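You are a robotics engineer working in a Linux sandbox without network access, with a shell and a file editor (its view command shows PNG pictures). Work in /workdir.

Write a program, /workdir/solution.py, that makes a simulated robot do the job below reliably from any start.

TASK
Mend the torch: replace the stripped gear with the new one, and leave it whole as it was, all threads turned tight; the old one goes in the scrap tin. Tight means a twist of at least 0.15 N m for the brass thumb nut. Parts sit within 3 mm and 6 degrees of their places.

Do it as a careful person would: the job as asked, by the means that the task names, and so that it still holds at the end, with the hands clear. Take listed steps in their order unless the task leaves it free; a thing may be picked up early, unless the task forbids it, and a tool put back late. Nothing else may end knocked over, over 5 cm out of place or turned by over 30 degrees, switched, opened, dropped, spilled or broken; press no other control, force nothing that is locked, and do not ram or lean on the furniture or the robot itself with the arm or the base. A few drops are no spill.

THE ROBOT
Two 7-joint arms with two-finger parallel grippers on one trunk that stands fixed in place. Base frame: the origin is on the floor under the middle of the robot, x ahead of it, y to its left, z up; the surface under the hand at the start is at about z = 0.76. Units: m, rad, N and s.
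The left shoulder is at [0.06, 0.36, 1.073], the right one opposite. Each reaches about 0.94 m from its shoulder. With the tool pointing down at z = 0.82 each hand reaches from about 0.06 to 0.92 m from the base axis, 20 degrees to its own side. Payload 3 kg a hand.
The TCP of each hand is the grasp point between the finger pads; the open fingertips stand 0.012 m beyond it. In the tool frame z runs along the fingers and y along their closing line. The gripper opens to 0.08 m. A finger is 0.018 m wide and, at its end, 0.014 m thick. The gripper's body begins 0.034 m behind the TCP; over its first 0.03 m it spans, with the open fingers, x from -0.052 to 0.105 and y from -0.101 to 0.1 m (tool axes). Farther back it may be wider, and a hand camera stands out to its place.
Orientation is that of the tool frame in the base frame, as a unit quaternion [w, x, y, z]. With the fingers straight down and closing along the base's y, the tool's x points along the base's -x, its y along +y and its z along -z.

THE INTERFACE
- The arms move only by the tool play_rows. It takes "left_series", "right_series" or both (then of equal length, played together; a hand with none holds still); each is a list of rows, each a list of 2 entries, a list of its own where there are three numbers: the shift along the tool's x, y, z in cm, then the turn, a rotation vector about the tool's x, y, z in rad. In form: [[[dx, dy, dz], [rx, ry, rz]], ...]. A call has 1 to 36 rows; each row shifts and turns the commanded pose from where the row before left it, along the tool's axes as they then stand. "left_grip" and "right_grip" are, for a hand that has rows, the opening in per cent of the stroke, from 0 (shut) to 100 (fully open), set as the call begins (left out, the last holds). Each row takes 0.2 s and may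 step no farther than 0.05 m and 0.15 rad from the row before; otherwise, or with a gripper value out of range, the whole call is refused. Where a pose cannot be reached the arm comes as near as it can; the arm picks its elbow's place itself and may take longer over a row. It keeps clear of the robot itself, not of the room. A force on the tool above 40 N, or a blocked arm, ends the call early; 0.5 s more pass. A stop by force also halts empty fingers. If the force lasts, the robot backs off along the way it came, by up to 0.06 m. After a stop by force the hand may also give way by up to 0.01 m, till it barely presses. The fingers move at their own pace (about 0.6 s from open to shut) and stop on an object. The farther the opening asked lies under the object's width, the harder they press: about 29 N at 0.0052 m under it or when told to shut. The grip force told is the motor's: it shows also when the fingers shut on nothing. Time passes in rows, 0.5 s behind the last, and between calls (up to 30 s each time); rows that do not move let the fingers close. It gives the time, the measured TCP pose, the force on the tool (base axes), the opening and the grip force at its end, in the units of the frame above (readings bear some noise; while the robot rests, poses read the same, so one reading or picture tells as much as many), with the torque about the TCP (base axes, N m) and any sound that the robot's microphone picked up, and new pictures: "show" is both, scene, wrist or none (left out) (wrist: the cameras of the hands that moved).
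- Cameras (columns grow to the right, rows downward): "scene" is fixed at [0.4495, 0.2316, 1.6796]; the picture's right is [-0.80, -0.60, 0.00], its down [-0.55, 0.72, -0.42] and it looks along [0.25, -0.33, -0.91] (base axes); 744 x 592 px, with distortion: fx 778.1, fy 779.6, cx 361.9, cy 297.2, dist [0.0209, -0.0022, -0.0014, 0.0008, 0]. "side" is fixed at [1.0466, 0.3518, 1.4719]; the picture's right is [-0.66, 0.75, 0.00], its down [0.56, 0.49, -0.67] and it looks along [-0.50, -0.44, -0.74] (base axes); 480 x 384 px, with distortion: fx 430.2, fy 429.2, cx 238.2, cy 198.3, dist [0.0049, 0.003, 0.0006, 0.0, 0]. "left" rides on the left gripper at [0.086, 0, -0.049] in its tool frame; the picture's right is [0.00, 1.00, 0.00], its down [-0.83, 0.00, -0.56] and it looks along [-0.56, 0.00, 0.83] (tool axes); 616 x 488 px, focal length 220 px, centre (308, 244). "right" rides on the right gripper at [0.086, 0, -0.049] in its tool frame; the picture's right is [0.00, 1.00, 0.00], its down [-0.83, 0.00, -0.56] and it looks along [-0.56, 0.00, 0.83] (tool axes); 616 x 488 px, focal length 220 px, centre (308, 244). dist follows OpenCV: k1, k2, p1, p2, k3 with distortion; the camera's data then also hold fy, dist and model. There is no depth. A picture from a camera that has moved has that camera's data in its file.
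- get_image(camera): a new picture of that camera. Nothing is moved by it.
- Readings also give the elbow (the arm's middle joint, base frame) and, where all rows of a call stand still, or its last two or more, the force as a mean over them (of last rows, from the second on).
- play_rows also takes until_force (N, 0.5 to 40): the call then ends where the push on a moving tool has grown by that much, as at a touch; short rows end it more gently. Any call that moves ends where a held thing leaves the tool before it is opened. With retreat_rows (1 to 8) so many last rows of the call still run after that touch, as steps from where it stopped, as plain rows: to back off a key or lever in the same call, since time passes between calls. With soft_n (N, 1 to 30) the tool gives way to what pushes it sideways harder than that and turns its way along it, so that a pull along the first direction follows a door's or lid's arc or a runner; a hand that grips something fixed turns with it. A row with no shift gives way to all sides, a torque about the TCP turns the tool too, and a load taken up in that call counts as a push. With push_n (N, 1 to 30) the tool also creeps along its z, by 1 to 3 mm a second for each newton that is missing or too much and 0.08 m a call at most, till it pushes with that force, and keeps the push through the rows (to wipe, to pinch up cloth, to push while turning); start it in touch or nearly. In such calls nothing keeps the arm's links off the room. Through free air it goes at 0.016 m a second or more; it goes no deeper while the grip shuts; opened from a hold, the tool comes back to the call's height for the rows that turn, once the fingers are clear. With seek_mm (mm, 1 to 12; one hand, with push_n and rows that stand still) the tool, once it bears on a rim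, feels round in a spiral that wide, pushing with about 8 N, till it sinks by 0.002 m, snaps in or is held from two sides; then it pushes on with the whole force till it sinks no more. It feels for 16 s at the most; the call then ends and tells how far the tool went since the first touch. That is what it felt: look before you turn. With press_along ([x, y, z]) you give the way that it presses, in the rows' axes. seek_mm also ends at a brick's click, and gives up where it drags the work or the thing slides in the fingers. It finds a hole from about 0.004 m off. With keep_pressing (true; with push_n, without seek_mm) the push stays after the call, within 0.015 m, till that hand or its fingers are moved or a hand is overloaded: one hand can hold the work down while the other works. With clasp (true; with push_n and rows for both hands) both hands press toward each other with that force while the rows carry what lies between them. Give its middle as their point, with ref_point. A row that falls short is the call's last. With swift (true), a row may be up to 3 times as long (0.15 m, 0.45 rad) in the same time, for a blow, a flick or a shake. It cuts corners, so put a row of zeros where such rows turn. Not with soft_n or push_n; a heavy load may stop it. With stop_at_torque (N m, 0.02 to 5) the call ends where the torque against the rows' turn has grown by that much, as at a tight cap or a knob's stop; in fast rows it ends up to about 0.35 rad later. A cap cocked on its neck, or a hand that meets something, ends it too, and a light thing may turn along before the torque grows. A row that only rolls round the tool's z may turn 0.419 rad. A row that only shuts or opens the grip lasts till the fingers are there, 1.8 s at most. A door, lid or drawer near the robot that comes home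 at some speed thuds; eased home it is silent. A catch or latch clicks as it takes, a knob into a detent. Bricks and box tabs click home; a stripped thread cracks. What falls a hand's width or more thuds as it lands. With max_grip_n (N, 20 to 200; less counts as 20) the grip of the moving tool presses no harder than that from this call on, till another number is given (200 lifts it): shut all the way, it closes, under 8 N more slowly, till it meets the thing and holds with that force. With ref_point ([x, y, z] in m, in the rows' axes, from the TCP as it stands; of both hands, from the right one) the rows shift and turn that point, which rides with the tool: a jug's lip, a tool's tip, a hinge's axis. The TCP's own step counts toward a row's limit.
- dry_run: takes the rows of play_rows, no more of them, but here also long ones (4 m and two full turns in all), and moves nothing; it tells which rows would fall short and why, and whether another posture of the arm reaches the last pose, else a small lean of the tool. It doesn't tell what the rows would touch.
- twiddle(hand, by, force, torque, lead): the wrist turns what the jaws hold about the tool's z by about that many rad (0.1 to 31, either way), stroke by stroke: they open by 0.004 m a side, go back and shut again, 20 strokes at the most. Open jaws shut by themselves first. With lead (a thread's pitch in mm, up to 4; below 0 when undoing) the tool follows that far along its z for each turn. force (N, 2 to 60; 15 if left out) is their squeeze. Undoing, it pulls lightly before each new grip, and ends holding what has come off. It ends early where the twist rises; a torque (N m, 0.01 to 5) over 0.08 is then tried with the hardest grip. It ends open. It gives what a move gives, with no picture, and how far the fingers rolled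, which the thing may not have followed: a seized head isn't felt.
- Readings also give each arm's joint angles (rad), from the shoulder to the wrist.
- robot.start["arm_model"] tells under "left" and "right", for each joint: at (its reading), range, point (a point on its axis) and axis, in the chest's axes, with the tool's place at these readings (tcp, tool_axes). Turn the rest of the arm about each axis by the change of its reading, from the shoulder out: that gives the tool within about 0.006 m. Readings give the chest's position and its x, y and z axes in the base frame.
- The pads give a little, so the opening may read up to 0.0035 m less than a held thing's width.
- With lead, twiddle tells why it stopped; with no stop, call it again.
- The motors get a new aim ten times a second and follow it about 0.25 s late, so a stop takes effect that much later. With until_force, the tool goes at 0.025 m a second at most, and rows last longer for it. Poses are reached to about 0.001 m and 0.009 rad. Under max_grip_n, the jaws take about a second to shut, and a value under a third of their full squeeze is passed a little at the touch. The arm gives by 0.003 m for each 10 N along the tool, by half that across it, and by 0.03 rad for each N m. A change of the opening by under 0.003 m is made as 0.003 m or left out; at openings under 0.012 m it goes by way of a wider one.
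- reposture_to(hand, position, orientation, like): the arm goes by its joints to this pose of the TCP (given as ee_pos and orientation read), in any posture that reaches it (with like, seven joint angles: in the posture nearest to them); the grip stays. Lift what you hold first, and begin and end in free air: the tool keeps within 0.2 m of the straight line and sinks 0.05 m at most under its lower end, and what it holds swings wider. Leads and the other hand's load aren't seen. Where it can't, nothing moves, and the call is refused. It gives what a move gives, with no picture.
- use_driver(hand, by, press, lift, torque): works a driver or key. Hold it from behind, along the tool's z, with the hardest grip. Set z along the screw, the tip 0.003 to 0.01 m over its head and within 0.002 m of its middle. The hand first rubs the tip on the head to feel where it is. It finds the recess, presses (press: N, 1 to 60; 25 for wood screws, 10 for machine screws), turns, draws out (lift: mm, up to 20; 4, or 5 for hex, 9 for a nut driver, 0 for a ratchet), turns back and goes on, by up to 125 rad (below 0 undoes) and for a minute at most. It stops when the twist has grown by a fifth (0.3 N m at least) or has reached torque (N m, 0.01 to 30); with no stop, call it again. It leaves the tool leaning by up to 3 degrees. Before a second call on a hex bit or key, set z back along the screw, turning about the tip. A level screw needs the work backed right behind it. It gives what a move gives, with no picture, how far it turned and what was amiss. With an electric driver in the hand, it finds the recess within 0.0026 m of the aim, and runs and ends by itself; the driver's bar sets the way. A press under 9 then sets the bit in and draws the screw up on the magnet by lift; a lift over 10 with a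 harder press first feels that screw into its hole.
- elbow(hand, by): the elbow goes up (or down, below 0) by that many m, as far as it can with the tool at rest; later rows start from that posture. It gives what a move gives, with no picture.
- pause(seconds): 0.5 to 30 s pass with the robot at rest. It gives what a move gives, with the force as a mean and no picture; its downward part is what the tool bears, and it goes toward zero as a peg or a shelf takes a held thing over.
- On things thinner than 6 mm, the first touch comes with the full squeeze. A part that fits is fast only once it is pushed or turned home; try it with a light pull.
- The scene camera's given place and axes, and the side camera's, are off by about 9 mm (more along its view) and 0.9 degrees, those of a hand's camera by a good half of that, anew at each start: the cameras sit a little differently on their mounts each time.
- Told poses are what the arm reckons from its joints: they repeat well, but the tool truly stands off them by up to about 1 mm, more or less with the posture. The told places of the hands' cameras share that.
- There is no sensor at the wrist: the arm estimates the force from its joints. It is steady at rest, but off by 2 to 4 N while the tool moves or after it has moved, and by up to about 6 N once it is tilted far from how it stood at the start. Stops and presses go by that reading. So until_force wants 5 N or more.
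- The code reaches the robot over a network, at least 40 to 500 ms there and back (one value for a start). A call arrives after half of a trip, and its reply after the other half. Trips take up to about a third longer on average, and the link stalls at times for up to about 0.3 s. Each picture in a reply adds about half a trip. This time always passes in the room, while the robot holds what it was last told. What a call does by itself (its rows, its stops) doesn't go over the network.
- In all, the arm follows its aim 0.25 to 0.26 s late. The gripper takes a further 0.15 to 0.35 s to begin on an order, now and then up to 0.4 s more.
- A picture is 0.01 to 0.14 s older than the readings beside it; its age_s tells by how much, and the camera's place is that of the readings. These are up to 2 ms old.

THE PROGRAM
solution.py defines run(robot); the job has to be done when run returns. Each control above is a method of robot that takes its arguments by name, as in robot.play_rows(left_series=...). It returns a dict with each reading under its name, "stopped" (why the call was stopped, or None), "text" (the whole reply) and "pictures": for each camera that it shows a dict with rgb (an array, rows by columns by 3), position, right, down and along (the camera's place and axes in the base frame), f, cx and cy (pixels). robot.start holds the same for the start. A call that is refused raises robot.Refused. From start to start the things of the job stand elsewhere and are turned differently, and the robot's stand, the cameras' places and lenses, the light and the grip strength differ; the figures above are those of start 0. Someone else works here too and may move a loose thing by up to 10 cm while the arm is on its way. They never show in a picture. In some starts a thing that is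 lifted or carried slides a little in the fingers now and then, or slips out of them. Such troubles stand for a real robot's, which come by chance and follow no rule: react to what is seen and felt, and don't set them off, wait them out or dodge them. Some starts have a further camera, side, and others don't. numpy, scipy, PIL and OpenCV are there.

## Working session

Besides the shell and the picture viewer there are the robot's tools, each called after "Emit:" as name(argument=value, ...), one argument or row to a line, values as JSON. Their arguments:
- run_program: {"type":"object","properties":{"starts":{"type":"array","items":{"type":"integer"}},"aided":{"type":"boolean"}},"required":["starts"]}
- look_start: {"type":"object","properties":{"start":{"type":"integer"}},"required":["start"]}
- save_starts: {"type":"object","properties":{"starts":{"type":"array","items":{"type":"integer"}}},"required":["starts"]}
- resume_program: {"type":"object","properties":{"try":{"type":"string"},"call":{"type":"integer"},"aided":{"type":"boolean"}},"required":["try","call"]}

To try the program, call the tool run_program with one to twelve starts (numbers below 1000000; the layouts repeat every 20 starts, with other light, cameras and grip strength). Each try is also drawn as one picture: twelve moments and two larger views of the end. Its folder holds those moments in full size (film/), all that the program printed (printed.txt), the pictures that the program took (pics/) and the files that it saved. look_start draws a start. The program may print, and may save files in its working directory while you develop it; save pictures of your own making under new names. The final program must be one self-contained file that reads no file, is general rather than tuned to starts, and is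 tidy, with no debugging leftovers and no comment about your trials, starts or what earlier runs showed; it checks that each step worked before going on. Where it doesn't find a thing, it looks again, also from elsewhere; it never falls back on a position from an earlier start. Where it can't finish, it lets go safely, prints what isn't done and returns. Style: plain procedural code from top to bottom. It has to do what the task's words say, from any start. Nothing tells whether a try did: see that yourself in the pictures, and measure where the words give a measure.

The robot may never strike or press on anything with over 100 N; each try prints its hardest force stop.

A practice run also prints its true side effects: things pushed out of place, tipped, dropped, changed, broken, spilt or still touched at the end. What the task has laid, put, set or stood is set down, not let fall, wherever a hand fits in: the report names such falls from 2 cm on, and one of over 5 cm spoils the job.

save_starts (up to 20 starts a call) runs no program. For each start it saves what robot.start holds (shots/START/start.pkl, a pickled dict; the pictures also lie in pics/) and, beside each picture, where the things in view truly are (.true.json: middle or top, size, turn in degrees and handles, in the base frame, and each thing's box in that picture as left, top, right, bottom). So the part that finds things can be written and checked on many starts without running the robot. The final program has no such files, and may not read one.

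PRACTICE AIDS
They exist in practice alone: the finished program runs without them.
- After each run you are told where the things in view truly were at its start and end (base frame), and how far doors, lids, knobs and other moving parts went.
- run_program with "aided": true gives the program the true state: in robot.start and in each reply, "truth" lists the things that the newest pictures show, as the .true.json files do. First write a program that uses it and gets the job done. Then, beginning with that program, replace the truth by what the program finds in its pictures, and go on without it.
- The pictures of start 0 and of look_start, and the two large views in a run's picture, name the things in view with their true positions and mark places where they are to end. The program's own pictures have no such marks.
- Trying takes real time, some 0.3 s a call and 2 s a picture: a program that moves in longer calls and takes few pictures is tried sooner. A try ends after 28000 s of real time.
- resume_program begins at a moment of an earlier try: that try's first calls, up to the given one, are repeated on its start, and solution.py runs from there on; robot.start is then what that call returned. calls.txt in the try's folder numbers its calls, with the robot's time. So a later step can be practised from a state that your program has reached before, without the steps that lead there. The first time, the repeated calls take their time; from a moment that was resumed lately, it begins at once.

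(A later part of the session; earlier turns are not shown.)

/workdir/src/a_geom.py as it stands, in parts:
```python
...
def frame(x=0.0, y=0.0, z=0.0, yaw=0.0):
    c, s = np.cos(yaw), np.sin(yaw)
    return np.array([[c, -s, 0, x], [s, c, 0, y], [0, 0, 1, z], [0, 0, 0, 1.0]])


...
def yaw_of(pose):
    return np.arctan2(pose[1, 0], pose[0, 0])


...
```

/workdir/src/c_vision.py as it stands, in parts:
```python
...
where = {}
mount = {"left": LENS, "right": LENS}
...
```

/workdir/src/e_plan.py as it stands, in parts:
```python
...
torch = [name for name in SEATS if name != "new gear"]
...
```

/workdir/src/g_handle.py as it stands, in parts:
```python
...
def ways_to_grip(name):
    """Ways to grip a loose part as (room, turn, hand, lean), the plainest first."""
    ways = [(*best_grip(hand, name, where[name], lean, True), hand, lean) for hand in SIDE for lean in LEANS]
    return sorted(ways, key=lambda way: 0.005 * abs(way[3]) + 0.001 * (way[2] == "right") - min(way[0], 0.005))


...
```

```bash
cd /workdir && cat src/g_handle.py src/h_steps.py src/i_run.py
```

```text
# ---------------------------------------------------------------- finding, taking and setting down

# The share of a thing's edges that must show for it to count as seen: beyond doubt, anywhere, where it was expected.
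PLAIN, SURE, FAIR = 0.8, 0.6, 0.42


def overlook(hand, y, ahead=0.0, **options):
    """A picture from high over the table's front edge."""
    edge = carry(where["table"], [0, y - where["table"][1, 3], 0])[0] if "table" in where else 0.5
    travel(hand, frame(edge + ahead, y, 1.0) @ DOWN, **options)
    return look(hand)


def survey():
    """Calibrates the hands' cameras and finds the table, the leaflet, the torch, the tin and the new gear."""
    where.update({name: NOWHERE @ SEATS[name] for name in torch})
    find_furniture([overlook("left", 0.3)])
    for ahead, aside in ((0.01, 0), (0.05, 0.06), (-0.04, -0.06)):
        views, calibrated = [], True
        for hand, ys in (("right", (-0.3, -0.16, -0.02)), ("left", (0.06, 0.22, 0.38))):
            views += [overlook(hand, y + aside, ahead, opening=opening) for y, opening in zip(ys, (0.075, 0.05, 0.03))]
            calibrated &= calibrate(hand, views[-3:]) > 0.75
        find_furniture(views)
        missing = ["body", "tin", "new gear"]
        for name in list(missing) if "table" in where else []:
            pose, share = search(views, group(name))
            if share > SURE:
                where.setdefault(name, pose)
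                relocate(group(name), pose)
                missing.remove(name)
        if calibrated and not missing and "leaflet" in where:
            return
    if missing or not calibrated:
        raise Stuck("not seen: " + ", ".join(missing or ["the fingers"]))


def settled(pose):
    return level(pose) if lies_flat(pose) else pose


def search_fallen(hand, names):
    """Looks from two places for a part that may lie on other things, and aslant, near where it was last.
    Gives its pose and the share found."""
    name, start = names[0], tool[hand]
    views = []
    for back, rise in ((0, 0.03), (0.07, 0.05)):
        move(hand, frame(-back, 0, rise) @ start)
        views.append(look(hand))
    others = {thing: pose for thing, pose in where.items() if thing not in names}
    ground = [solid for thing, pose in others.items() for solid in placed(pose, SOLIDS[thing])]
    best = where[name], 0.0
    for shift in sorted(product(np.arange(-4, 5) * 0.01, repeat=2), key=np.linalg.norm):
        above = frame(*shift) @ level(where[name], TABLE + 0.1)
        drop = min(cast(ground, above[:3, 3], np.array([[0, 0, -1.0]]))[1][0], 0.1)
        slack = [0.02, 0.02, 0.02, 0.3, 0.3, resting(name)[5]]
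        pose, share = fit(views, names, raised(above, -drop), slack, (16, 10, 6, 3, 2))
        share *= min(min(in_sight(view, name, pose, others) for view in views) / 0.5, 1)
        share *= (0.8 + 0.2 * pose[2, 2]) * (pose[2, 3] > TABLE - 0.005)
        best = max(best, (settled(pose), share), key=lambda result: result[1])
        if best[1] > PLAIN:
            break
    return best


def find(hand, name, fallen=False):
    """Sees where a thing now is, from elsewhere if need be. Tells whether it was where it was thought."""
    names, start = group(name), tool[hand]
    before = settled(where[names[0]])
    if fallen:
        pose, share = search_fallen(hand, names)
    else:
        view = look(hand)
        pose, share = max((fit([view], names, before, resting(names[0]), reaches)
                           for reaches in ((6, 3, 2), (24, 12, 6, 3, 2))), key=lambda result: result[1])
        if share > (FAIR if distance(pose, before) < 0.004 else SURE):
            relocate(names, pose)
            return distance(pose, before) < 0.012
        pose, share = search([view], names) if lies_flat(before) else search_fallen(hand, names)
    for aside, ahead in ((0, 0.03), (0.1, 0), (-0.1, 0), (0.22, 0), (-0.22, 0), (0, 0.07)):
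        if share <= (PLAIN if lies_flat(pose) else SURE):
            sighting = search([overlook(hand, before[1, 3] + aside, ahead)], names)
            pose, share = max((pose, share), sighting, key=lambda result: result[1])
    if share <= SURE:
        raise Stuck(f"the {names[0]} is nowhere to be seen")
    if names[0] == "bridge" and abs(wrap(yaw_of(pose) - yaw_of(before))) > np.pi / 2:
        pose = pose @ frame(yaw=np.pi)
    relocate(names, pose)
    if fallen or distance(pose, before) > 0.006:
        return False
    travel(hand, start)
    return True


def shut_on(hand, name):
    """Shuts the fingers and tells whether they have stopped on the part."""
    set_fingers(hand, 0, max_grip_n=20 if "gear" in name else 36)
    return abs(width(hand) - GRIPS[name][3] * MM) < 0.0025


def release(hand, name):
    set_fingers(hand, GRIPS[name][2] * MM)
    held[hand] = {}
    move(hand, raised(tool[hand], HOVER), step=0.012)


def grasp(hand, name, turn=0.0, lean=0.0):
    """Comes over a part, looks at it once more and grips it. Tells whether that worked."""
    travel(hand, raised(grip_on(name, where[name], turn, lean), HOVER), opening=GRIPS[name][2] * MM)
    if not find(hand, name):
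        return False
    grip = grip_on(name, where[name], turn, lean)
    move(hand, raised(grip, 0.03), step=0.008)
    feel(hand, grip)
    if distance(tool[hand], grip) < 0.003 and shut_on(hand, name):
        return True
    release(hand, name)
    return False


def hold(hand, names):
    held[hand] = {name: inv(tool[hand]) @ where[name] for name in names}


def still_held(hand, view):
    """Sees how the load sits in the fingers. If it has slipped out, finds it again and tells False."""
    names = list(held[hand])
    name = names[0]
    if view["opening"] < 0.6 * GRIPS[name][3] * MM:
        held[hand] = {}
        set_fingers(hand, GRIPS[name][2] * MM)
        find(hand, name, fallen=True)
        return False
    slack = [0.0001, 0.0001, 0.002, 0.002, 0.01, 0.001] if name in ROUND else [0.002, 0.001, 0.002, 0.01, 0.05, 0.02]
    pose, share = fit([view], [name], where[name], slack)
    if share > SURE:
        relocate(names, pose)
        hold(hand, names)
    return True


def lift(hand, name):
    """Lifts the gripped part straight off the table or out of the torch. Tells whether it has come along."""
    names = with_riders(name)
    height = STATIONS[name][0][0] * MM if name in torch else 0.02
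    detach(names)
    hold(hand, names)
    move(hand, raised(tool[hand], height), step=0.005)
    return still_held(hand, look(hand))


def set_down(hand, name, goal):
    """Carries the load to goal and sets it down. Tells whether it stayed in the fingers till then."""
    travel(hand, raised(goal @ inv(held[hand][name]), 0.03))
    if not still_held(hand, look(hand)):
        return False
    feel(hand, raised(goal @ inv(held[hand][name]), -0.002))
    if (where[name] - goal)[2, 3] > 0.012:
        raise Stuck(f"something is in the way of the {name}")
    release(hand, name)
    return True


def ways_to_grip(name):
    """Ways to grip a loose part as (room, turn, hand, lean), the plainest first."""
    ways = [(*best_grip(hand, name, where[name], lean, True), hand, lean) for hand in SIDE for lean in LEANS]
    return sorted(ways, key=lambda way: 0.005 * abs(way[3]) + 0.001 * (way[2] == "right") - min(way[0], 0.005))


def bring_near(name, near, kept_free=()):
    """Tries to move a loose part, with either hand, to where the left hand can take it upright from the table."""
    for least in (SCANT, -0.003):
        for spare, turn, hand, lean in ways_to_grip(name):
            if spare > least - SCANT:
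                spare, spot = free_spot(hand, name, near, turn, lean, kept_free)
                if spare > least:
                    return grasp(hand, name, turn, lean) and lift(hand, name) and set_down(hand, name, spot)
    raise Stuck(f"the {name} lies where no hand can get at it")


def handy(name):
    """Whether the left hand can take a loose part as it lies."""
    return lies_flat(where[name]) and best_grip("left", name, where[name])[0] > SCANT


def pick(name):
    """Takes a part into the left hand, upright and the way round in which it goes into the torch."""
    for _ in range(10):
        if name in held["left"]:
            return
        if name not in torch:
            if not handy(name):
                bring_near(name, where[name])
                continue
            where[name] = where[name] @ frame(yaw=best_grip("left", name, where[name])[1])
        if grasp("left", name):
            lift("left", name)
    raise Stuck(f"the {name} could not be picked up")


def park(name, near, kept_free=()):
    """Takes a part and lays it on the table, out of the way."""
    for _ in range(6):
        pick(name)
        spare, spot = free_spot("left", name, near, kept_free=kept_free)
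        if spare < -0.005:
            raise Stuck(f"there is no room on the table for the {name}")
        if set_down("left", name, spot):
            return
    raise Stuck(f"the {name} keeps slipping out of the fingers")


# ---------------------------------------------------------------- work at the torch

# Stops on a part's way in, in mm: height over its seat, and shift toward the tail that keeps it off the head's flange.
STATIONS = {"old gear": [(60, 0)], "new gear": [(60, 0), (20, 0)], "bridge": [(42, 0), (14, 0)],
            "cover": [(65, 2.5), (34, 2.5), (20, 0)], "head nut": [(30, 0), (11, 0)], "tail nut": [(30, 0), (11, 0)]}
THREAD, PITCH, FREE_TURNS = 0.0062, 0.001, 5.7
NUDGE = 0.1
# Pressed down this hard, the torch stays put on the table up to a twist of about 0.25 N m on a nut.
PRESS = 15


def follow_torch(view, pivot="body", turn=0.0):
    """Follows small shifts of the torch while the hand works at it. It may also have turned about a pivot.
    Tells whether it was seen."""
    names = sorted(torch, key=lambda name: name != pivot)
    slack = [0.003, 0.003, 0.001, 0.004, 0.004, 0.03 + abs(turn)]
    pose, share = fit([view], [name for name in names if name != "crank"], where[pivot] @ frame(yaw=turn / 2), slack,
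                      (16, 10, 6, 3, 2))
    if share > FAIR:
        relocate(names, pose)
    return share > FAIR


def slide_torch(place, slack):
    """Slides the whole torch over the table by its head nut."""
    for _ in range(4):
        if displacement(place) < slack:
            return
        if grasp("left", "head nut", -yaw_of(where["head nut"])):
            change = level(place) @ inv(level(where["body"]))
            move("left", change @ tool["left"], step=0.004)
            relocate(torch, change @ where["body"])
            release("left", "head nut")
            find("left", "body")


def make_room():
    """Brings the new gear and the torch to where the left hand can work, and gives that place of the torch."""
    place = best_torch_place()
    future = place @ SHAPES["body"]
    for _ in range(6):
        if handy("new gear") and (displacement(place) < 0.006 or gap(bulk(["new gear"]), future) > 0.015):
            break
        bring_near("new gear", where["new gear"], [future])
    slide_torch(place, 0.006)
    return place


def swing_crank(goal):
    """Turns the crank by its hub until it is seen to stand at the angle goal against the torch."""
    for _ in range(6):
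        travel("left", raised(grip_on("crank", where["crank"]), HOVER), opening=GRIPS["crank"][2] * MM)
        find("left", "body")
        view = look("left")
        pose, share = max((fit([view], ["crank"], where["crank"] @ frame(yaw=turn), [0.002] * 3 + [0.01, 0.01, 0.3])
                           for turn in np.linspace(-0.9, 0.9, 13)), key=lambda result: result[1])
        angle = wrap(yaw_of(pose if share > FAIR else where["crank"]) - yaw_of(where["body"]))
        where["crank"] = where["body"] @ SEATS["crank"] @ frame(yaw=angle)
        if abs(angle - goal) < (0.2 if goal else 0.04):
            return
        if grasp("left", "crank"):
            roll("left", goal - angle, 0.08)
            where["crank"] = where["crank"] @ frame(yaw=goal - angle)
            release("left", "crank")
    raise Stuck("the crank would not turn")


def stroke_limits(nut):
    """The least and greatest heading between which the left hand can turn freely over a nut."""
    seat, blocks = where["body"] @ SEATS[nut], obstacles(torch + [nut])
    yaws = middle_heading("left", seat) + np.arange(-2.3, 2.31, 0.1)
    rooms = np.array([room("left", grip_on(nut, seat, yaw - yaw_of(seat)), blocks) for yaw in yaws])
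    changes = np.flatnonzero(np.diff(np.r_[0, rooms > SCANT, 0]))
    first, after = max(changes.reshape(-1, 2), key=lambda run: run[1] - run[0], default=(0, 0))
    if after - first < 4:
        raise Stuck(f"there is no room to turn the {nut}")
    return yaws[first], yaws[after - 1]


def leeway(nut, way):
    """How far the left hand can still turn a nut that way round (1: undoing, -1: doing up)."""
    return way * (stroke_limits(nut)[int(way > 0)] - heading("left", tool["left"]))


def nut_seat(nut, yaw, rise):
    return SEATS[nut] @ frame(z=rise, yaw=yaw - yaw_of(where["body"]))


def grip_nut(nut, way):
    """Grips a nut on its stud for a full stroke that way round."""
    if not any(grasp("left", nut, stroke_limits(nut)[int(way < 0)] - yaw_of(where[nut])) for _ in range(4)):
        raise Stuck(f"the {nut} could not be gripped")


def regrip(nut, way, rise=0.0):
    """Opens round a nut that stands rise over its seat and grips it afresh for a full stroke that way round."""
    yaw = stroke_limits(nut)[int(way < 0)]
    set_fingers("left", GRIPS[nut][2] * MM)
    roll("left", yaw - heading("left", tool["left"]), rise=0.024)
    where[nut] = where["body"] @ nut_seat(nut, yaw, rise)
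    if follow_torch(look("left")):
        move("left", grip_on(nut, where[nut]), step=0.005)
        if shut_on("left", nut):
            return
        release("left", nut)
    grip_nut(nut, way)


def turn_nut(angle, **options):
    """Makes one stroke and gives the turns made."""
    start = heading("left", tool["left"])
    roll("left", angle, **options)
    return abs(heading("left", tool["left"]) - start) / (2 * np.pi)


def drags_torch(nut, way, nudges, **options):
    """Turns the gripped nut in small steps and tells whether the torch comes along."""
    start = yaw_of(where["body"])
    for _ in range(nudges):
        if leeway(nut, way) < NUDGE:
            regrip(nut, way)
        roll("left", way * NUDGE, **options)
        if not follow_torch(look("left"), nut, way * NUDGE):
            regrip(nut, way)
        if way * wrap(yaw_of(where["body"]) - start) > 0.6 * NUDGE:
            return True
    return False


def comes_off(nut):
    """Lifts the gripped nut a little and sees whether the torch stays on the table."""
    grip = tool["left"]
    move("left", raised(grip, 0.005), step=0.002)
    rest = [name for name in torch if name != nut]
    pose, share = fit([look("left")], rest, where["body"], [0.003, 0.003, 0.005, 0.03, 0.03, 0.03])
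    if share > FAIR and ((pose - where["body"]) @ SEATS[nut])[2, 3] < 0.002:
        return True
    move("left", grip, step=0.002)
    return False


def loosen(nut):
    """Turns the gripped nut briskly off its seat, with the torch pressed to the table, until it turns on its own."""
    for push in (PRESS - 7, PRESS, PRESS + 7):
        roll("left", min(0.78, leeway(nut, 1)), push_n=push)
        regrip(nut, 1)
        if not drags_torch(nut, 1, 4):
            return
        regrip(nut, 1)
    raise Stuck(f"the {nut} would not come loose")


def unscrew(nut):
    """Undoes a nut stroke by stroke and lifts it off."""
    grip_nut(nut, 1)
    loosen(nut)
    turns = 0.17
    while turns < 12:
        turns += turn_nut(leeway(nut, 1))
        if turns > THREAD / PITCH + 0.3 and comes_off(nut):
            where[nut] = where["body"] @ nut_seat(nut, heading("left", tool["left"]), THREAD + 0.005)
            return lift("left", nut)
        regrip(nut, 1, min(turns * PITCH, THREAD))
    raise Stuck(f"the {nut} would not come off")


def insert(name, seat):
    """Lowers the held part to seat, a pose in the torch, looking on the way. Tells whether it got there."""
    def aim(height, shift=0, aside=0):
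        return where["body"] @ frame(shift * MM, aside * MM, height * MM) @ seat @ inv(held["left"][name])

    # The cover hides what is under it, so the torch is first looked at from beside it.
    lookout = 130 * np.sign(inv(where["body"])[1, 3]) if name == "cover" else 0
    for _ in range(5):
        travel("left", aim(*STATIONS[name][0], lookout))
        if not find("left", "body"):
            continue
        for station in STATIONS[name]:
            feel("left", aim(*station))
            view = look("left")
            follow_torch(view)
            if not still_held("left", view):
                return False
        feel("left", aim(*STATIONS[name][-1]))
        feel("left", aim(-1.5))
        if not still_held("left", look("left")):
            return False
        if (where[name] - where["body"] @ seat)[2, 3] < 0.002:
            return True
        move("left", raised(tool["left"], (aim(*STATIONS[name][0]) - tool["left"])[2, 3]), step=0.005)
    raise Stuck(f"the {name} would not go in")


def mount_part(name):
    """Puts a part from the table into its place in the torch, and sees that it sits there."""
    names = with_riders(name)
    slack = [0.0001, 0.0001, 0.003, 0.01, 0.01, 0.001] if name in ROUND else [0.003, 0.003, 0.003, 0.05, 0.05, 0.1]
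    for _ in range(6):
        pick(name)
        if not insert(name, SEATS[name]):
            continue
        release("left", name)
        torch.extend(names)
        find("left", "body")
        seat = where["body"] @ SEATS[name]
        pose, share = fit([look("left")], [name], seat, slack)
        if share < FAIR:
            detach(names)
            find("left", name, fallen=True)
        elif distance(pose, seat) < 0.0035 and pose[2, 2] > np.cos(0.09):
            return relocate(names, seat)
        else:
            relocate(names, pose)
    raise Stuck(f"the {name} does not sit in its place")


def tighten(nut):
    """Runs the gripped nut down until the torch turns with it, and twists it on with the torch pressed to the table.
    Tells whether it is tight, which shows in that the torch can be turned back by it."""
    turns = 0.0
    while turns < FREE_TURNS - 0.02:
        stroke = min(leeway(nut, -1), 2 * np.pi * (FREE_TURNS - turns))
        turns += turn_nut(-stroke, push_n=10) if turns < 0.7 else turn_nut(-stroke)
        regrip(nut, -1, THREAD - turns * PITCH)
    for _ in range(3):
        if not drags_torch(nut, -1, 90):
            break
        drags_torch(nut, -1, 9, push_n=PRESS)
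        regrip(nut, -1)
        drags_torch(nut, -1, 7, push_n=PRESS)
        regrip(nut, 1)
        if drags_torch(nut, 1, 5):
            release("left", nut)
            return True
    release("left", nut)
    return False


def screw_on(nut):
    for _ in range(4):
        pick(nut)
        if insert(nut, nut_seat(nut, stroke_limits(nut)[1], THREAD)):
            torch.append(nut)
            held["left"] = {}
            if tighten(nut):
                return
            unscrew(nut)
    raise Stuck(f"the {nut} would not come tight")


# ---------------------------------------------------------------- the old gear

def tin_goal(hand, turn, lean):
    """The room that a hand with this grip has in the tin, and the old gear's pose there."""
    middle = where["tin"][:2, 3]
    goal = frame(*middle + 0.006 * unit(shoulder(hand)[:2] - middle), TABLE + 0.004)
    spare, yaw = best_grip(hand, "old gear", goal, lean, ignored=["tin"])
    return spare, goal @ frame(yaw=yaw - turn)


def put_in_tin(hand, turn, lean):
    """Lays the held old gear in the tin if the hand reaches there. Tells whether the gear is seen in it."""
    for _ in range(3):
        spare, goal = tin_goal(hand, turn, lean)
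        if spare < -0.004:
            return False
        travel(hand, raised(goal @ inv(held[hand]["old gear"]), HOVER))
        if not still_held(hand, look(hand)):
            break
        find(hand, "tin")
        if distance(tin_goal(hand, turn, lean)[1], goal) < 0.015:
            if set_down(hand, "old gear", tin_goal(hand, turn, lean)[1]):
                relocate(["old gear"], level(where["old gear"], TABLE + 0.004))
                if fit([look(hand)], ["old gear"], where["old gear"], resting("old gear"))[1] < FAIR:
                    find(hand, "old gear", fallen=True)
            break
    return not held[hand] and distance(where["old gear"], where["tin"]) < 0.03


def take_old_gear_out():
    """Takes the old gear straight to the tin if the left hand reaches that far. Tells whether it is there."""
    pick("old gear")
    if tin_goal("left", 0, 0)[0] > SCANT and put_in_tin("left", 0, 0):
        return True
    park("old gear", where["tin"], room_needed("old gear"))
    return False


def scrap_old_gear():
    """Takes the old gear from the table to the tin, with whichever hand can."""
    for _ in range(6):
        ways = [(min(spare, tin_goal(hand, turn, lean)[0], 0.008) - 0.005 * abs(lean), turn, hand, lean)
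                for spare, turn, hand, lean in ways_to_grip("old gear")]
        spare, turn, hand, lean = max(ways, key=lambda way: way[0])
        if spare < -0.004:
            bring_near("old gear", where["tin"])
        elif grasp(hand, "old gear", turn, lean) and lift(hand, "old gear"):
            if put_in_tin(hand, turn, lean):
                return
            if held[hand]:
                set_down(hand, "old gear", free_spot(hand, "old gear", where["old gear"], turn, lean)[1])
    raise Stuck("the old gear is not in the tin")


# ---------------------------------------------------------------- the job

def room_needed(name):
    """The space that the hand will need at the torch and at the other parts while this one lies on the table.
    The old gear also keeps off the torch, which drifts while its nuts are done up."""
    poses = work_poses(where["body"])[:2]
    for part in {"new gear", "bridge"} - {name, *torch}:
        poses.append(grip_on(part, where[part], best_grip("left", part, where[part])[1]))
    drift = [where["body"] @ box(None, -160, 108, -54, 54, 0, 50)[2][None]] if name == "old gear" else []
    return [pose @ HAND for pose in poses] + drift


def later_spots():
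    """The space that the cover, the bridge and the old gear will take up on the table."""
    now, parts = dict(where), list(torch)
    for nut in NUTS:
        relocate([nut], NOWHERE)
    for name, near in (("cover", "body"), ("bridge", "body"), ("old gear", "tin")):
        relocate(with_riders(name), free_spot("left", name, where[near], kept_free=room_needed(name))[1])
        torch.remove(name)
    taken = bulk(["cover", "crank", "bridge", "old gear"])
    where.update(now)
    torch[:] = parts
    return taken


def take_nut_off(nut):
    unscrew(nut)
    park(nut, where[nut], [later_spots()])


def take_out(name):
    park(name, where["body"], room_needed(name))


def let_go():
    """Sets down whatever is still held and takes the hands clear."""
    for hand in SIDE:
        for name in list(held[hand])[:1]:
            with suppress(Stuck):
                set_down(hand, name, free_spot(hand, name, where[name])[1])
        held[hand] = {}
        set_fingers(hand, min(max(width(hand) + 0.008, 0.019), 0.08))
        travel(hand, RESTS[hand])


def run(robot):
    state["robot"] = robot
    note(robot.start)
    try:
        survey()
        home = where["body"]
        place = make_room()
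        swing_crank(SWING)
        take_nut_off("tail nut")
        slide_torch(place, 0.008)
        take_nut_off("head nut")
        take_out("cover")
        take_out("bridge")
        scrapped = take_old_gear_out()
        mount_part("new gear")
        mount_part("bridge")
        mount_part("cover")
        swing_crank(SWING)
        screw_on("head nut")
        slide_torch(place, 0.008)
        screw_on("tail nut")
        slide_torch(place, 0.015)
        swing_crank(0)
        if not scrapped:
            scrap_old_gear()
        slide_torch(home, 0.015)
        print("Done.")
    except (Stuck, robot.Refused) as trouble:
        print("Not done:", trouble)
    let_go()
```

```bash
cd /workdir && cat dbg.py dev.py mk.py lg.sh t13.py t7.py && ls runs/028_start62 runs/028_start61 && tail -30 runs/028_start62/log.txt | cut -c1-220
```

```text
# ================= dev only
import pickle as _pk, time as _time, sys as _sys, base64 as _b64
np.set_printoptions(precision=1,suppress=True,linewidth=220)
_D={'calls':0,'fits':[],'depth':0,'t0':_time.time(),'log':open('log.txt','w'),'truth':None,'quiet':0}
def _log(*a):
    print('  '*_D['depth']+' '.join(str(x) for x in a),file=_D['log'],flush=True)
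def _pp(T): return f"({T[0,3]*1e3:.1f} {T[1,3]*1e3:.1f} {T[2,3]*1e3:.1f} y{np.degrees(yaw_of(T)):.1f})"
def _short(x):
    if isinstance(x,np.ndarray): return _pp(x) if x.shape==(4,4) else (str(x*1e3) if x.size<8 else 'arr')
    if isinstance(x,(float,np.floating)): return '%.4f'%x
    if isinstance(x,dict): return 'view'
    if isinstance(x,(list,tuple)): return '['+', '.join(_short(y) for y in x[:5])+']'
    return str(x)
_play=play
def play(hand,rows,opening=None,**o):
    _D['calls']+=(len(rows)+35)//36; s=_play(hand,rows,opening,**o); r=state['reply']
    if r.get('truth'): _D['truth']=r['truth']
    if not o.get('show') or s:
        _log(f"#{_D['calls']} [{r['clock']:.0f}] {hand[0]} n={len(rows)} {'' if opening is None else opening} {o or ''} {_pp(tool[hand]@DOWN)} F={r[hand+'_ft_force']} Tz={r[hand+'_ft_torque'][2]} w={r[hand+'_grip_width']} g={r[hand+'_grasp_force']}",'STOP: '+str(s) if s else '',[l for l in r['text'].split('\n') if 'sound' in l or 'short' in l] or '')
    return s
_look=look
def look(hand):
    v=_look(hand); v['call']=_D['calls']; v['truth']=state['reply'].get('truth')
    _nt=[o for o in v['truth'] or [] if 'thumb' in o['name']]; _bd=[o for o in v['truth'] or [] if 'torch body' in o['name']]
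    if _D.get('nutlog') and _bd: _log('nuts',[(round((o['yaw']-_bd[0]['yaw'])%360),round(o['centre'][2]*1e3)) for o in _nt],'body',_bd[0]['yaw'])
    for n in list(held[hand])[:1]: _log(f"look@{v['call']} held {n}",_err(n,where[n],v['truth']),f"w={v['opening']}")
    return v
_TN={'body':'torch body','cover':'torch cover','old gear':'stripped gear','new gear':'new gear','bridge':'bridge','tin':'scrap tin','head nut':'thumb nut','tail nut':'thumb nut'}
def _err(name,pose,tr):
    c=[o for o in tr or [] if name in _TN and _TN[name] in o['name'] and o.get('centre') and o.get('foot_top_z')]
    if not c: return ''
    p=carry(pose,[-.027 if name=='body' else 0,0,0]); o=min(c,key=lambda o:np.hypot(*(p[:2]-o['centre'][:2])))
    e=np.r_[p[:2]-o['centre'][:2],p[2]-o['foot_top_z'][0]]*1e3
    return f"err {e} {'' if name in ROUND else round(np.degrees(wrap(yaw_of(pose)-np.radians(o['yaw']))),1)} tilt {o.get('tilt')}"
_fit=fit
def fit(views,names,guess,slack,*a):
    pose,share=_fit(views,names,guess,slack,*a)
    if not _D['quiet']:
        _log(f"fit@{views[-1]['call']} {names[0]} q={share:.2f} {_pp(pose)} d={untwist(inv(guess)@pose)*1e3}",_err(names[0],pose,views[-1]['truth']))
        _D['fits'].append(dict(views=[{k:v[k] for k in ('hand','tool','opening','call','truth')} for v in views],names=list(names),guess=guess,slack=slack,a=a,where=dict(where),mount=dict(mount),pose=pose,share=share))
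    return pose,share
def _wrap(name,quiet=0,ck=0):
    f=globals()[name]
    def g(*a,**k):
        t=_time.time(); _log('>',name,*map(_short,a)); _D['depth']+=1; _D['quiet']+=quiet
        try: r=f(*a,**k)
        finally: _D['depth']-=1; _D['quiet']-=quiet
        if r is not None or ck: _log('<',name,_short(r),'%.0fs'%(_time.time()-t))
        if ck and _D['depth']==0:
            _D.setdefault('res',[]).append(r); _pk.dump(_D['fits'],open('fits.pkl','wb'))
            _pk.dump(dict(where=where,torch=torch,held=held,mount=mount,lens_offsets=lens_offsets,calls=_D['calls'],res=_D['res'],state={k:v for k,v in state.items() if k not in('robot','reply')}),open(f"ck{len(_D['res'])}.pkl",'wb'))
            _log(f"ck{len(_D['res'])} {name} {a[0] if a and isinstance(a[0],str) else ''} call {_D['calls']} t={state['reply']['clock']:.0f} real={_time.time()-_D['t0']:.0f}")
            if len(_D['res'])==_STOP: raise SystemExit
        return r
    def h(*a,**k):
        if ck and _D['depth']==0 and _D.get('skip'): return _D['skip'].pop(0)
        return g(*a,**k)
    globals()[name]=h
for _n in ('search','find_furniture','calibrate'): _wrap(_n,quiet=1)
for _n in _STEPS: _wrap(_n,ck=1)
for _n in ('find','grasp','lift','set_down','park','bring_near','pick','unscrew','insert','tighten','comes_off','free_spot','best_torch_place','drags_torch','put_in_tin'): 
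    if _n in globals(): _wrap(_n)
_dt=drags_torch
def drags_torch(*a,**k):
    _D['nutlog']=1
    try: return _dt(*a,**k)
    finally: _D['nutlog']=0
_run=run
def run(robot):
    if _CK:
        c=_pk.loads(_b64.b64decode(_CK)); where.update(c['where']); torch[:]=c['torch']; held.update(c['held']); mount.update(c['mount']); lens_offsets.update(c['lens_offsets']); state.update(c['state'])
        _D['calls']=c['calls']; _D['res']=list(c['res']); _D['skip']=list(c['res'])
    try: _run(robot)
    except SystemExit: pass
    finally: _pk.dump(_D['fits'],open('fits.pkl','wb'))
import sys,glob,os,pickle,time,json; sys.path.insert(0,'/workdir')
for f in sorted(glob.glob('/workdir/src/*.py')): exec(compile(open(f).read(),f,'exec'))
from tools import tile,label,zoom,start,truth
from PIL import Image
np.set_printoptions(precision=2,suppress=True,linewidth=200)
def rundir(r): return sorted(glob.glob(f'/workdir/runs/{r}'))[-1]
def picfiles(run,h): return [f for f in sorted(glob.glob(f'{rundir(run)}/pics/*_{h}.png'),key=lambda f:int(f.split('/')[-1].split('_')[0])) if not f.endswith(f'/000_{h}.png')]
def PV(run,h,k,opening,tool=None):
    f=picfiles(run,h)[k]
    if tool is None:
        c=json.load(open(f[:-4]+'.json')); tool=twist(c['position'],Rotation.from_matrix(np.transpose([c[a] for a in('right','down','along')])).as_rotvec())@inv(LENS)
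    v=make_view(h,np.array(Image.open(f).convert('RGB')),tool,opening); v['name']=run[:3]+run[9:]+f' {h[0]}{k}'; return v
def drawfit(v,names,k=3,pad=25,box_=None,poses=None):
    P,n,st,src=visible_edges(v,names,poses or where); uv=pixels(camera_of(v),P)
    if len(P)==0: return v['rgb'].copy()
    o,c=find_edges(v['image'],uv,n,st,3)
    x0,y0=np.maximum(uv.min(0)-pad,0).astype(int); x1,y1=np.minimum(uv.max(0)+pad,[616,488]).astype(int)
    if box_: x0,y0,x1,y1=box_
    z=zoom(v['rgb'],x0,y0,x1,y1,k,.8,0)
    for (a,b),oo,cc in zip(uv,o,c): cv2.circle(z,(int((a-x0+.5)*k),int((b-y0+.5)*k)),1,(0,255,0) if cc>0 and abs(oo)<1.5 else (255,0,255),-1)
    return label(z,v.get('name',''),col=(0,255,255))
def fits(run): return pickle.load(open(rundir(run)+'/fits.pkl','rb'))
_maps={}
def picmap(run):
    if run not in _maps:
        fs=sorted([f for f in glob.glob(f'{rundir(run)}/pics/*.png') if f.endswith(('left.png','right.png')) and not f.split('/')[-1].startswith('000')],key=lambda f:int(f.split('/')[-1].split('_')[0]))
        import re
        L=[(int(n),int(k)) for n,k in re.findall(r'#(\d+) \[\d+\] . n=(\d+)',open(rundir(run)+'/log.txt').read())]
        cov={c for n,k in L for c in range(n-(k+35)//36+1,n+1)}; first=min(cov)
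        looks=[c for c in range(first,max(cov)+3) if c not in cov]
        if first>2:
            looks=[c for c in looks if c<=max(max(cov),max(F['views'][-1]['call'] for F in fits(run)))]; fs=fs[-len(looks):]
        _maps[run]=dict(zip(looks,fs))
    return _maps[run]
def loadview(run,v):
    f=v.get('file') and rundir(run)+'/'+v['file'] or picmap(run)[v['call']]
    w=make_view(v['hand'],np.array(Image.open(f).convert('RGB')),v['tool'],v['opening']); w['name']=f"{run[:3]}s{run[9:]}@{v['call']}"; w['truth']=v['truth']; w['call']=v['call']; w['file']=f
    return w
def restore(run,F):
    where.clear(); where.update(F['where']); mount.update(F['mount']); return [loadview(run,v) for v in F['views']]
def posed(names,pose): return {**where,**{n:pose@inv(where[names[0]])@where[n] for n in names}}
"""mk.py [final] [stop=N] [ck=path] [extra=file]"""
import sys,glob,base64
o=dict(a.split('=') if '=' in a else (a,1) for a in sys.argv[1:])
s=''.join(open(f).read() for f in sorted(glob.glob('/workdir/src/*.py')))
if 'final' not in o:
    if 'extra' in o: s+='\n'+open(o['extra']).read()
    steps=('survey','make_room','swing_crank','take_nut_off','take_out','take_old_gear_out','mount_part','screw_on','scrap_old_gear','slide_torch')
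    s+=f"\n_STOP={o.get('stop',0)}\n_STEPS={steps!r}\n_CK={base64.b64encode(open(o['ck'],'rb').read()) if 'ck' in o else None!r}\n"+open('/workdir/dbg.py').read()
open('/workdir/solution.py','w').write(s)
# lg.sh run from-pattern to-pattern
sed -n "/$2/,/$3/p" runs/$1/log.txt | grep -v "tin_goal" | sed "s/stopped in row//; s/(left hand)://; s/the force on the tool changed.*/TOUCH/; s/{'until_force': 7}/uf/; s/ tilt 0//; s/^ *//; s/ Tz=[-0-9.]*//; s/ g=[0-9.]*//; s/  */ /g; s/{'max_grip_n': \([0-9]*\)}/g\1/" | grep -v "^[<>] find" | cut -c1-${4:-150}
import sys,re,glob
for d in sorted(glob.glob(sys.argv[1])):
    L=open(d+'/log.txt').read().split('\n'); out=[]
    i=0; last=None
    while i<len(L):
        m=re.search(r'> drags_torch (\w+) nut (-?\d) (\d+)',L[i])
        if m:
            j=i+1; zs=[];ns=[];bs=[]
            while j<len(L) and '< drags_torch' not in L[j]:
                a=re.search(r"push_n': \d+\} \(([\d.]+) (-?[\d.]+) ([\d.]+) y",L[j])
                if a: zs.append(float(a[3]))
                b=re.search(r'nuts (\[.*\]) body (\S+)',L[j])
                if b: ns.append([n for n in eval(b[1]) if n[1]>800]); bs.append(float(b[2]))
                j+=1
            if ns:
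                a=[n[0 if m[1]=='head' else -1][0] if n else None for n in ns]
                if last!=m[1] or m[3]=='90': out.append('\n   '+m[1]); last=m[1]
                out.append(f"{'P' if zs else ''}{'+' if m[2]=='1' else '-'}{a[-1:] if m[3]=='90' else a}{'!' if 'True' in L[j] else ''}"+(f"z{zs[-1]-800:.0f}" if zs else ''))
            i=j
        i+=1
    print(d[5:],' '.join(out).replace(', ',','))
from dev import *
import sys
ims=[]
for spec in sys.argv[1:]:
  run,calls,*nm=spec.split(':')
  for c in map(int,calls.split(',')):
    Fs=[F for F in fits(run) if F['views'][-1]['call']==c and (not nm or F['names'][0].startswith(nm[0]))]; F=Fs[0]
    v=restore(run,F)[-1]
    im=drawfit(v,F['names'],k=1,box_=(0,0,616,488),poses=posed(F['names'],F['pose']))
    ims.append(im)
tile(ims,3,'v/a.png')
runs/028_start61:
calls.txt
ck1.pkl
ck10.pkl
ck11.pkl
ck12.pkl
ck13.pkl
ck2.pkl
ck3.pkl
ck4.pkl
ck5.pkl
ck6.pkl
ck7.pkl
ck8.pkl
ck9.pkl
film
film.png
fits.pkl
log.txt
pics
printed.txt
solution.py

runs/028_start62:
calls.txt
ck1.pkl
ck10.pkl
ck2.pkl
ck3.pkl
ck4.pkl
ck5.pkl
ck6.pkl
ck7.pkl
ck8.pkl
ck9.pkl
film
film.png
fits.pkl
log.txt
pics
printed.txt
solution.py
    #240 [494] l n=1  {'until_force': 7} (642.9 163.9 814.3 y-104.0) F=[1.0, -1.3, 1.1] Tz=0.06 w=0.011 g=20.5  
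    #241 [496] l n=6  {'until_force': 7} (643.9 163.2 795.0 y-104.0) F=[0.3, -0.9, 4.0] Tz=0.09 w=0.011 g=20.3  
    look@242 held new gear err [-0.5 -0.3  0.1]  tilt 0 w=0.011
    fit@242 new gear q=0.70 (643.5 162.7 771.3 y-103.9) d=[-0.  -0.  -0.8  0.  -1.3  0. ] err [-0.5 -0.3 -0.7]  tilt 0
  < insert True 23s
  #243 [499] l n=1 0.024  (644.1 163.1 793.3 y-104.5) F=[-1.2, -0.7, -1.1] Tz=0.13 w=0.0241 g=0.0  
  #244 [500] l n=5   (643.7 163.0 843.0 y-104.5) F=[0.6, -1.5, 0.3] Tz=-0.01 w=0.0241 g=0.0  
  > find left body
    fit@245 body q=0.80 (640.9 153.1 760.1 y-104.0) d=[ 0.8  0.2  0.1 -2.7 -3.8  0.5] err [-0.6 -0.7 -0. ] 0.0 tilt 0
    fit@245 body q=0.80 (640.9 153.1 760.1 y-104.0) d=[ 0.8  0.2  0.1 -2.7 -3.9  0.4] err [-0.6 -0.7 -0. ] 0.0 tilt 0
  < find True 1s
  fit@246 new gear q=0.93 (643.2 162.4 772.1 y-104.0) d=[-0.   0.   0.  -4.5 -0.5 -0. ] err [-0.8 -0.6  0.1]  tilt 0
< mount_part None 40s
ck10 mount_part new gear call 246 t=502 real=814
> mount_part bridge
  > pick bridge
    > grasp left bridge
      #247 [507] l n=19 0.019  (714.6 121.8 830.1 y0.3) F=[0.2, -0.6, -0.7] Tz=0.03 w=0.0191 g=0.0  
      > find left bridge
        fit@248 bridge q=0.00 (714.0 120.7 760.0 y0.0) d=[ 0.  0.  0.  0.  0. -0.] err [-21.   66.7   0. ] -2.0 tilt 0
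        fit@248 bridge q=0.06 (731.8 113.3 760.0 y4.0) d=[17.8 -7.4 -0.   0.   0.1 69.3] err [-3.2 59.3 -0. ] 2.0 tilt 0
        > search [view] [bridge]
        < search [(736.0 52.4 759.4 y1.8), 1.0000] 0s
      < find False 2s
    < grasp False 6s
    > bring_near bridge (736.0 52.4 759.4 y1.8)
#249 [510] l n=1 0.0271  (714.3 121.4 830.0 y0.3) F=[0.4, -0.9, -0.5] Tz=0.01 w=0.027 g=0.0  
#250 [516] l n=24   (451.0 449.5 1031.6 y0.2) F=[3.1, -0.9, 0.8] Tz=0.05 w=0.027 g=0.0  
#251 [517] r n=1 0.0379  (450.0 -450.1 1029.5 y0.0) F=[1.0, -1.4, 0.4] Tz=0.12 w=0.038 g=0.0  
#252 [518] r n=4   (450.0 -450.1 1029.5 y0.0) F=[0.8, -1.3, 0.4] Tz=0.14 w=0.038 g=0.1  
```

View /workdir/runs/028_start62/film.png

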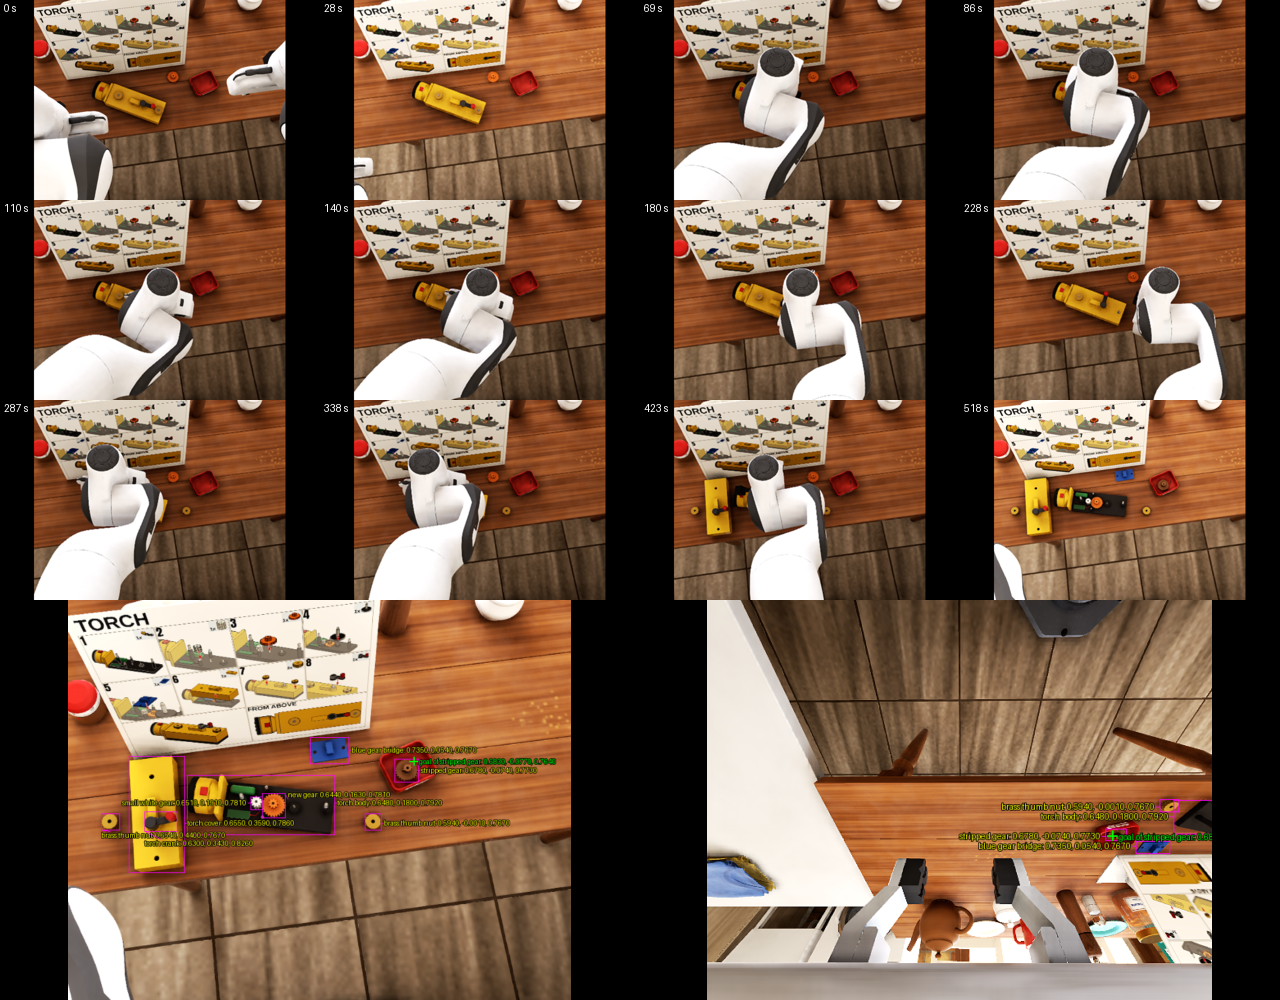

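```bash
cd /workdir && cat > t18.py <<'E'
from dev import *
c=pickle.load(open('runs/028_start62/ck10.pkl','rb'))
where.update(c['where']); torch[:]=c['torch']; mount.update(c['mount'])
where['bridge']=frame(.736,.0524,.76,np.radians(1.8))
for n,p in where.items(): print(n,p[:3,3].round(3),np.degrees(yaw_of(p)).round(0))
print([(round(w[0],4),round(w[1],2),w[2],w[3]) for w in ways_to_grip('bridge')])
E
OMP_NUM_THREADS=1 python3 t18.py
```

```text
body [0.64 0.15 0.76] -104.0
old gear [ 0.68 -0.07  0.76] -15.0
bridge [0.74 0.05 0.76] 2.0
cover [0.66 0.36 0.76] 180.0
crank [0.63 0.36 0.76] -85.0
head nut [0.65 0.44 0.76] 60.0
tail nut [ 0.59 -0.    0.76] 60.0
table [0.54 0.55 0.76] -0.0
leaflet [0.77 0.19 0.76] 1.0
tin [ 0.68 -0.08  0.76] 107.0
new gear [0.64 0.16 0.77] -104.0
[(np.float64(-0.0077), np.float64(0.0), 'left', 0), (np.float64(-0.0077), np.float64(0.0), 'right', 0), (np.float64(-0.0062), np.float64(3.14), 'left', -0.7), (np.float64(-0.0062), np.float64(3.14), 'right', -0.7), (np.float64(-0.0095), np.float64(0.0), 'left', 0.3), (np.float64(-0.0095), np.float64(0.0), 'right', 0.3), (np.float64(-0.0105), np.float64(3.14), 'left', -0.5), (np.float64(-0.0105), np.float64(3.14), 'right', -0.5), (np.float64(-0.0282), np.float64(0.0), 'left', -0.3), (np.float64(-0.0315), np.float64(3.14), 'right', -0.3)]
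```

```bash
cd /workdir && python3 t13.py 'runs/028_*' | cut -c1-200; bash lg.sh 028_start60 "> tighten tail" "< tighten" 140 | grep -v "^fit\|^look" | tail -42
```

```text
028_start52 
   tail +[51,56,62,68] 
   head +[50,55,61,67] 
   head -[23]! P-[18,13,9,9]!z28 P-[9,9]!z27 +[9,9]! 
   tail -[71]! P-[72,72,69,66,64]!z25 P-[64,61,60]!z27 +[60]!
028_start60 
   tail +[50,56,62,68] 
   head +[44,50,55,61] 
   head -[357]! P-[353,348,344,342,341]!z28 P-[341]!z28 +[341,341,340]! 
   tail -[347]! P-[343,341]!z28 P-[341]!z29 +[341,341,341,341]!
028_start61 
   tail +[50,56,62,67] 
   head +[50,56,61,67]
028_start62 
   tail +[49,55,61,67] 
   head +[50,56,62,68]
028_start63 
   tail +[48,54,60,65] 
   head +[50,56,61,67] 
   head -[341]! P-[337,332,328,326]!z27 P-[326]!z28 +[325,326,326]! 
   tail -[22]! P-[18,14,14]!z27 P-[14,14,14,13,9,5,4]z25 +[4,4,4,4]!
028_start64 
   tail +[41,47,52,58] 
   head +[47,52,58,64] 
   head -[342]! P-[341,341,341,338,333,330,326,325]!z25 P-[325,325,325,324,324]!z25 +[324]! 
   tail -[213]! P-[210,206,204]!z27 P-[203]!z27 +[203,203,204]!
028_start65 
   tail +[52,58,63,69] 
   head +[50,56,62,67] 
   head -[356]! P-[350,346,341,341]!z27 P-[341,341,341,341,341]!z25 +[341]! 
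   tail -[0]! P-[358,353,351]!z27 P-[351,351,351]!z27 +[351]!
028_start66 
   tail +[50,56,62,68] 
   head +[41,46,52,58] 
   head -[247]! P-[243,238,233,230,229]!z28 P-[228]!z29 +[229]! 
   tail -[264]! P-[261,256,254]!z28 P-[254,254]!z27 +[253]!
028_start67 
   tail +[50,55,61,67] 
   head +[48,53,59,65] 
   head -[8]! P-[2,1,1,1,1,359,359]!z25 P-[359,359,0,356,354]!z25 +[355]! 
   tail -[62]! P-[60,56,55]!z28 P-[53,53,53,53,53,53,50]z25 +[50,50,50]!
028_start68 
   tail +[52,55,60,66] 
   head +[50,56,62,67] 
   head -[63]! P-[61,61,61,60,56,51,51]!z25 P-[51,51,50,46,45]!z25 +[45]! 
   tail -[333]! P-[331,327,327]!z27 P-[327]!z28 +[327,327,326]!
028_start69 
   tail +[50,55,61,66] 
   head +[50,56,62,68] 
   head -[60]! P-[54,49,43,37,32,26,20,15,9]z28 P-[9,9,9,6,1,0]!z25 +[1]! 
   tail -[18]! P-[15,15,15,15,15,13,9,9]!z25 P-[9,9,8,8,8]!z26 +[8]!
028_start70 
   tail +[50,56,62,69] 
   head +[50,56,61,67] 
   head -[319]! P-[319,319,316,311,308,304,303]!z25 P-[303,303,303,303]!z26 +[302]! 
   tail -[265]! P-[260,256,256]!z29 P-[255]!z28 +[255,255,256]!
#575 [1042] l n=1 (699.7 -76.2 828.6 y-51.4) F=[2.4, 0.6, 2.1] w=0.0232 
nuts [(341, 818), (3, 818)] body -90.0
#577 [1044] l n=1 (699.7 -76.1 828.6 y-57.6) F=[1.5, -0.6, 3.7] w=0.0232 
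nuts [(341, 818), (357, 818)] body -90.0
#579 [1046] l n=1 (699.5 -76.1 828.6 y-63.0) F=[0.5, -1.1, 2.6] w=0.0232 
nuts [(341, 818), (352, 818)] body -90.0
#581 [1048] l n=1 (699.0 -76.2 828.4 y-68.7) F=[0.9, 0.4, 3.1] w=0.0232 
nuts [(341, 818), (347, 818)] body -91.0
#583 [1050] l n=1 (699.2 -75.7 828.5 y-74.4) F=[0.9, 1.8, 3.4] w=0.0232 
nuts [(342, 818), (347, 818)] body -97.0
< drags_torch True 140s
> drags_torch tail nut -1 9
#585 [1053] l n=4 {'push_n': 15} (700.3 -77.0 828.4 y-80.1) F=[1.2, 1.2, 14.0] w=0.0232 
nuts [(341, 818), (343, 818)] body -98.0
#587 [1055] l n=4 {'push_n': 15} (701.3 -76.8 828.2 y-85.8) F=[2.7, 0.7, 13.1] w=0.0232 
nuts [(341, 818), (341, 818)] body -101.0
< drags_torch True 23s
#589 [1058] l n=1 0.032 (701.2 -76.6 828.2 y-85.8) F=[1.7, 1.0, 2.2] w=0.0322 
#590 [1060] l n=7 (699.4 -77.1 844.0 y51.7) F=[2.4, 0.1, 1.6] w=0.0322 
#592 [1063] l n=4 (699.6 -77.4 828.7 y51.7) F=[1.9, 1.2, 2.2] w=0.0322 
#593 [1064] l n=1 0 g36 (700.6 -77.1 829.0 y51.7) F=[1.9, 1.2, 2.2] w=0.0236 
> drags_torch tail nut -1 7
#594 [1066] l n=4 {'push_n': 15} (701.9 -78.7 828.7 y46.3) F=[1.7, -0.6, 12.6] w=0.0236 
nuts [(341, 818), (341, 818)] body -106.0
< drags_torch True 8s
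#596 [1068] l n=1 0.032 (702.0 -78.6 828.6 y46.4) F=[1.9, 1.3, 2.0] w=0.0316 
#597 [1072] l n=13 (700.3 -77.4 844.2 y147.1) F=[1.4, 1.1, 1.9] w=0.0316 
#599 [1074] l n=4 (701.1 -80.2 828.6 y147.6) F=[1.5, 0.7, 1.9] w=0.0316 
#600 [1076] l n=1 0 g36 (701.2 -79.9 828.8 y148.1) F=[0.7, 0.3, 1.5] w=0.0238 
> drags_torch tail nut 1 5
#601 [1076] l n=1 (701.3 -79.8 828.7 y153.6) F=[1.0, 0.9, 1.9] w=0.0236 
nuts [(341, 818), (341, 818)] body -106.0
#603 [1079] l n=1 (701.3 -79.8 828.7 y159.4) F=[2.1, 0.0, 2.5] w=0.0232 
nuts [(341, 818), (341, 818)] body -106.0
#605 [1081] l n=1 (701.4 -79.7 828.7 y165.2) F=[0.5, 0.3, 2.5] w=0.0232 
nuts [(341, 818), (341, 818)] body -103.0
#607 [1083] l n=1 (701.9 -79.1 828.9 y170.8) F=[0.7, 1.7, 2.6] w=0.0232 
nuts [(341, 818), (341, 818)] body -98.0
< drags_torch True 34s
#609 [1086] l n=1 0.032 (701.8 -79.2 828.9 y170.8) F=[1.3, 0.7, 2.6] w=0.032 
#610 [1087] l n=5 (701.4 -78.8 878.8 y170.8) F=[1.5, 1.8, 0.7] w=0.032 
< tighten True 397s
```

```bash
cd /workdir && bash lg.sh 028_start69 "> tighten head" "< tighten" 140 | grep -B14 -A6 -m1 "< drags_torch" 
```

```text
nuts [(79, 818), (276, 767)] body -94.0
fit@420 head nut q=0.87 (748.2 182.1 811.4 y70.7) d=[ 0. 0. -0.3 -0.2 -0.7 50.2] err [ 0.2 -0.9 0.4] 
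#421 [881] l n=1 (748.1 182.4 828.5 y13.8) F=[-0.9, -0.2, 0.9] w=0.0231 
nuts [(73, 818), (276, 767)] body -94.0
fit@422 head nut q=0.88 (748.2 182.0 811.2 y70.8) d=[-0.1 -0.1 -0.2 -0.1 -1.8 51. ] err [ 0.2 -1. 0.2] 
#423 [884] l n=1 (747.9 182.2 828.5 y7.8) F=[-1.0, -0.2, 0.0] w=0.0231 
nuts [(67, 818), (276, 767)] body -94.0
fit@424 head nut q=0.88 (748.4 182.0 811.5 y70.8) d=[ 0. -0.1 0.3 0.1 0.1 49.7] err [ 0.4 -0. 0.5] 
#425 [887] l n=1 (747.9 182.7 828.7 y1.9) F=[-1.3, -0.6, -1.7] w=0.0231 
nuts [(62, 818), (277, 767)] body -95.0
fit@426 head nut q=0.91 (748.4 182.0 811.9 y69.7) d=[ 0.1 -0. 0.4 -0.2 0.7 31.8] err [ 0.4 -1. 0.9] 
#427 [889] l n=1 (748.4 182.0 828.6 y-3.6) F=[-1.8, -0.1, -0.3] w=0.0231 
nuts [(60, 818), (280, 767)] body -98.0
fit@428 head nut q=0.91 (749.0 181.8 811.8 y66.4) d=[-0. -0.6 -0.1 0.1 3.6 -7.9] err [-0. -0.2 0.8] 
< drags_torch True 99s
> drags_torch head nut -1 9
#429 [892] l n=4 {'push_n': 15} (749.4 182.1 828.5 y-9.4) F=[-6.6, 1.5, 15.5] w=0.0231 
nuts [(54, 818), (281, 767)] body -99.0
fit@430 head nut q=0.87 (749.6 181.5 811.9 y66.1) d=[ 0.1 -0.7 0.1 -3.5 2.6 45.5] err [ 0.6 -0.5 0.9] 
#431 [895] l n=4 {'push_n': 15} (749.5 182.1 828.3 y-15.1) F=[-6.0, 1.9, 16.1] w=0.0231 
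nuts [(49, 818), (281, 767)] body -99.0
```

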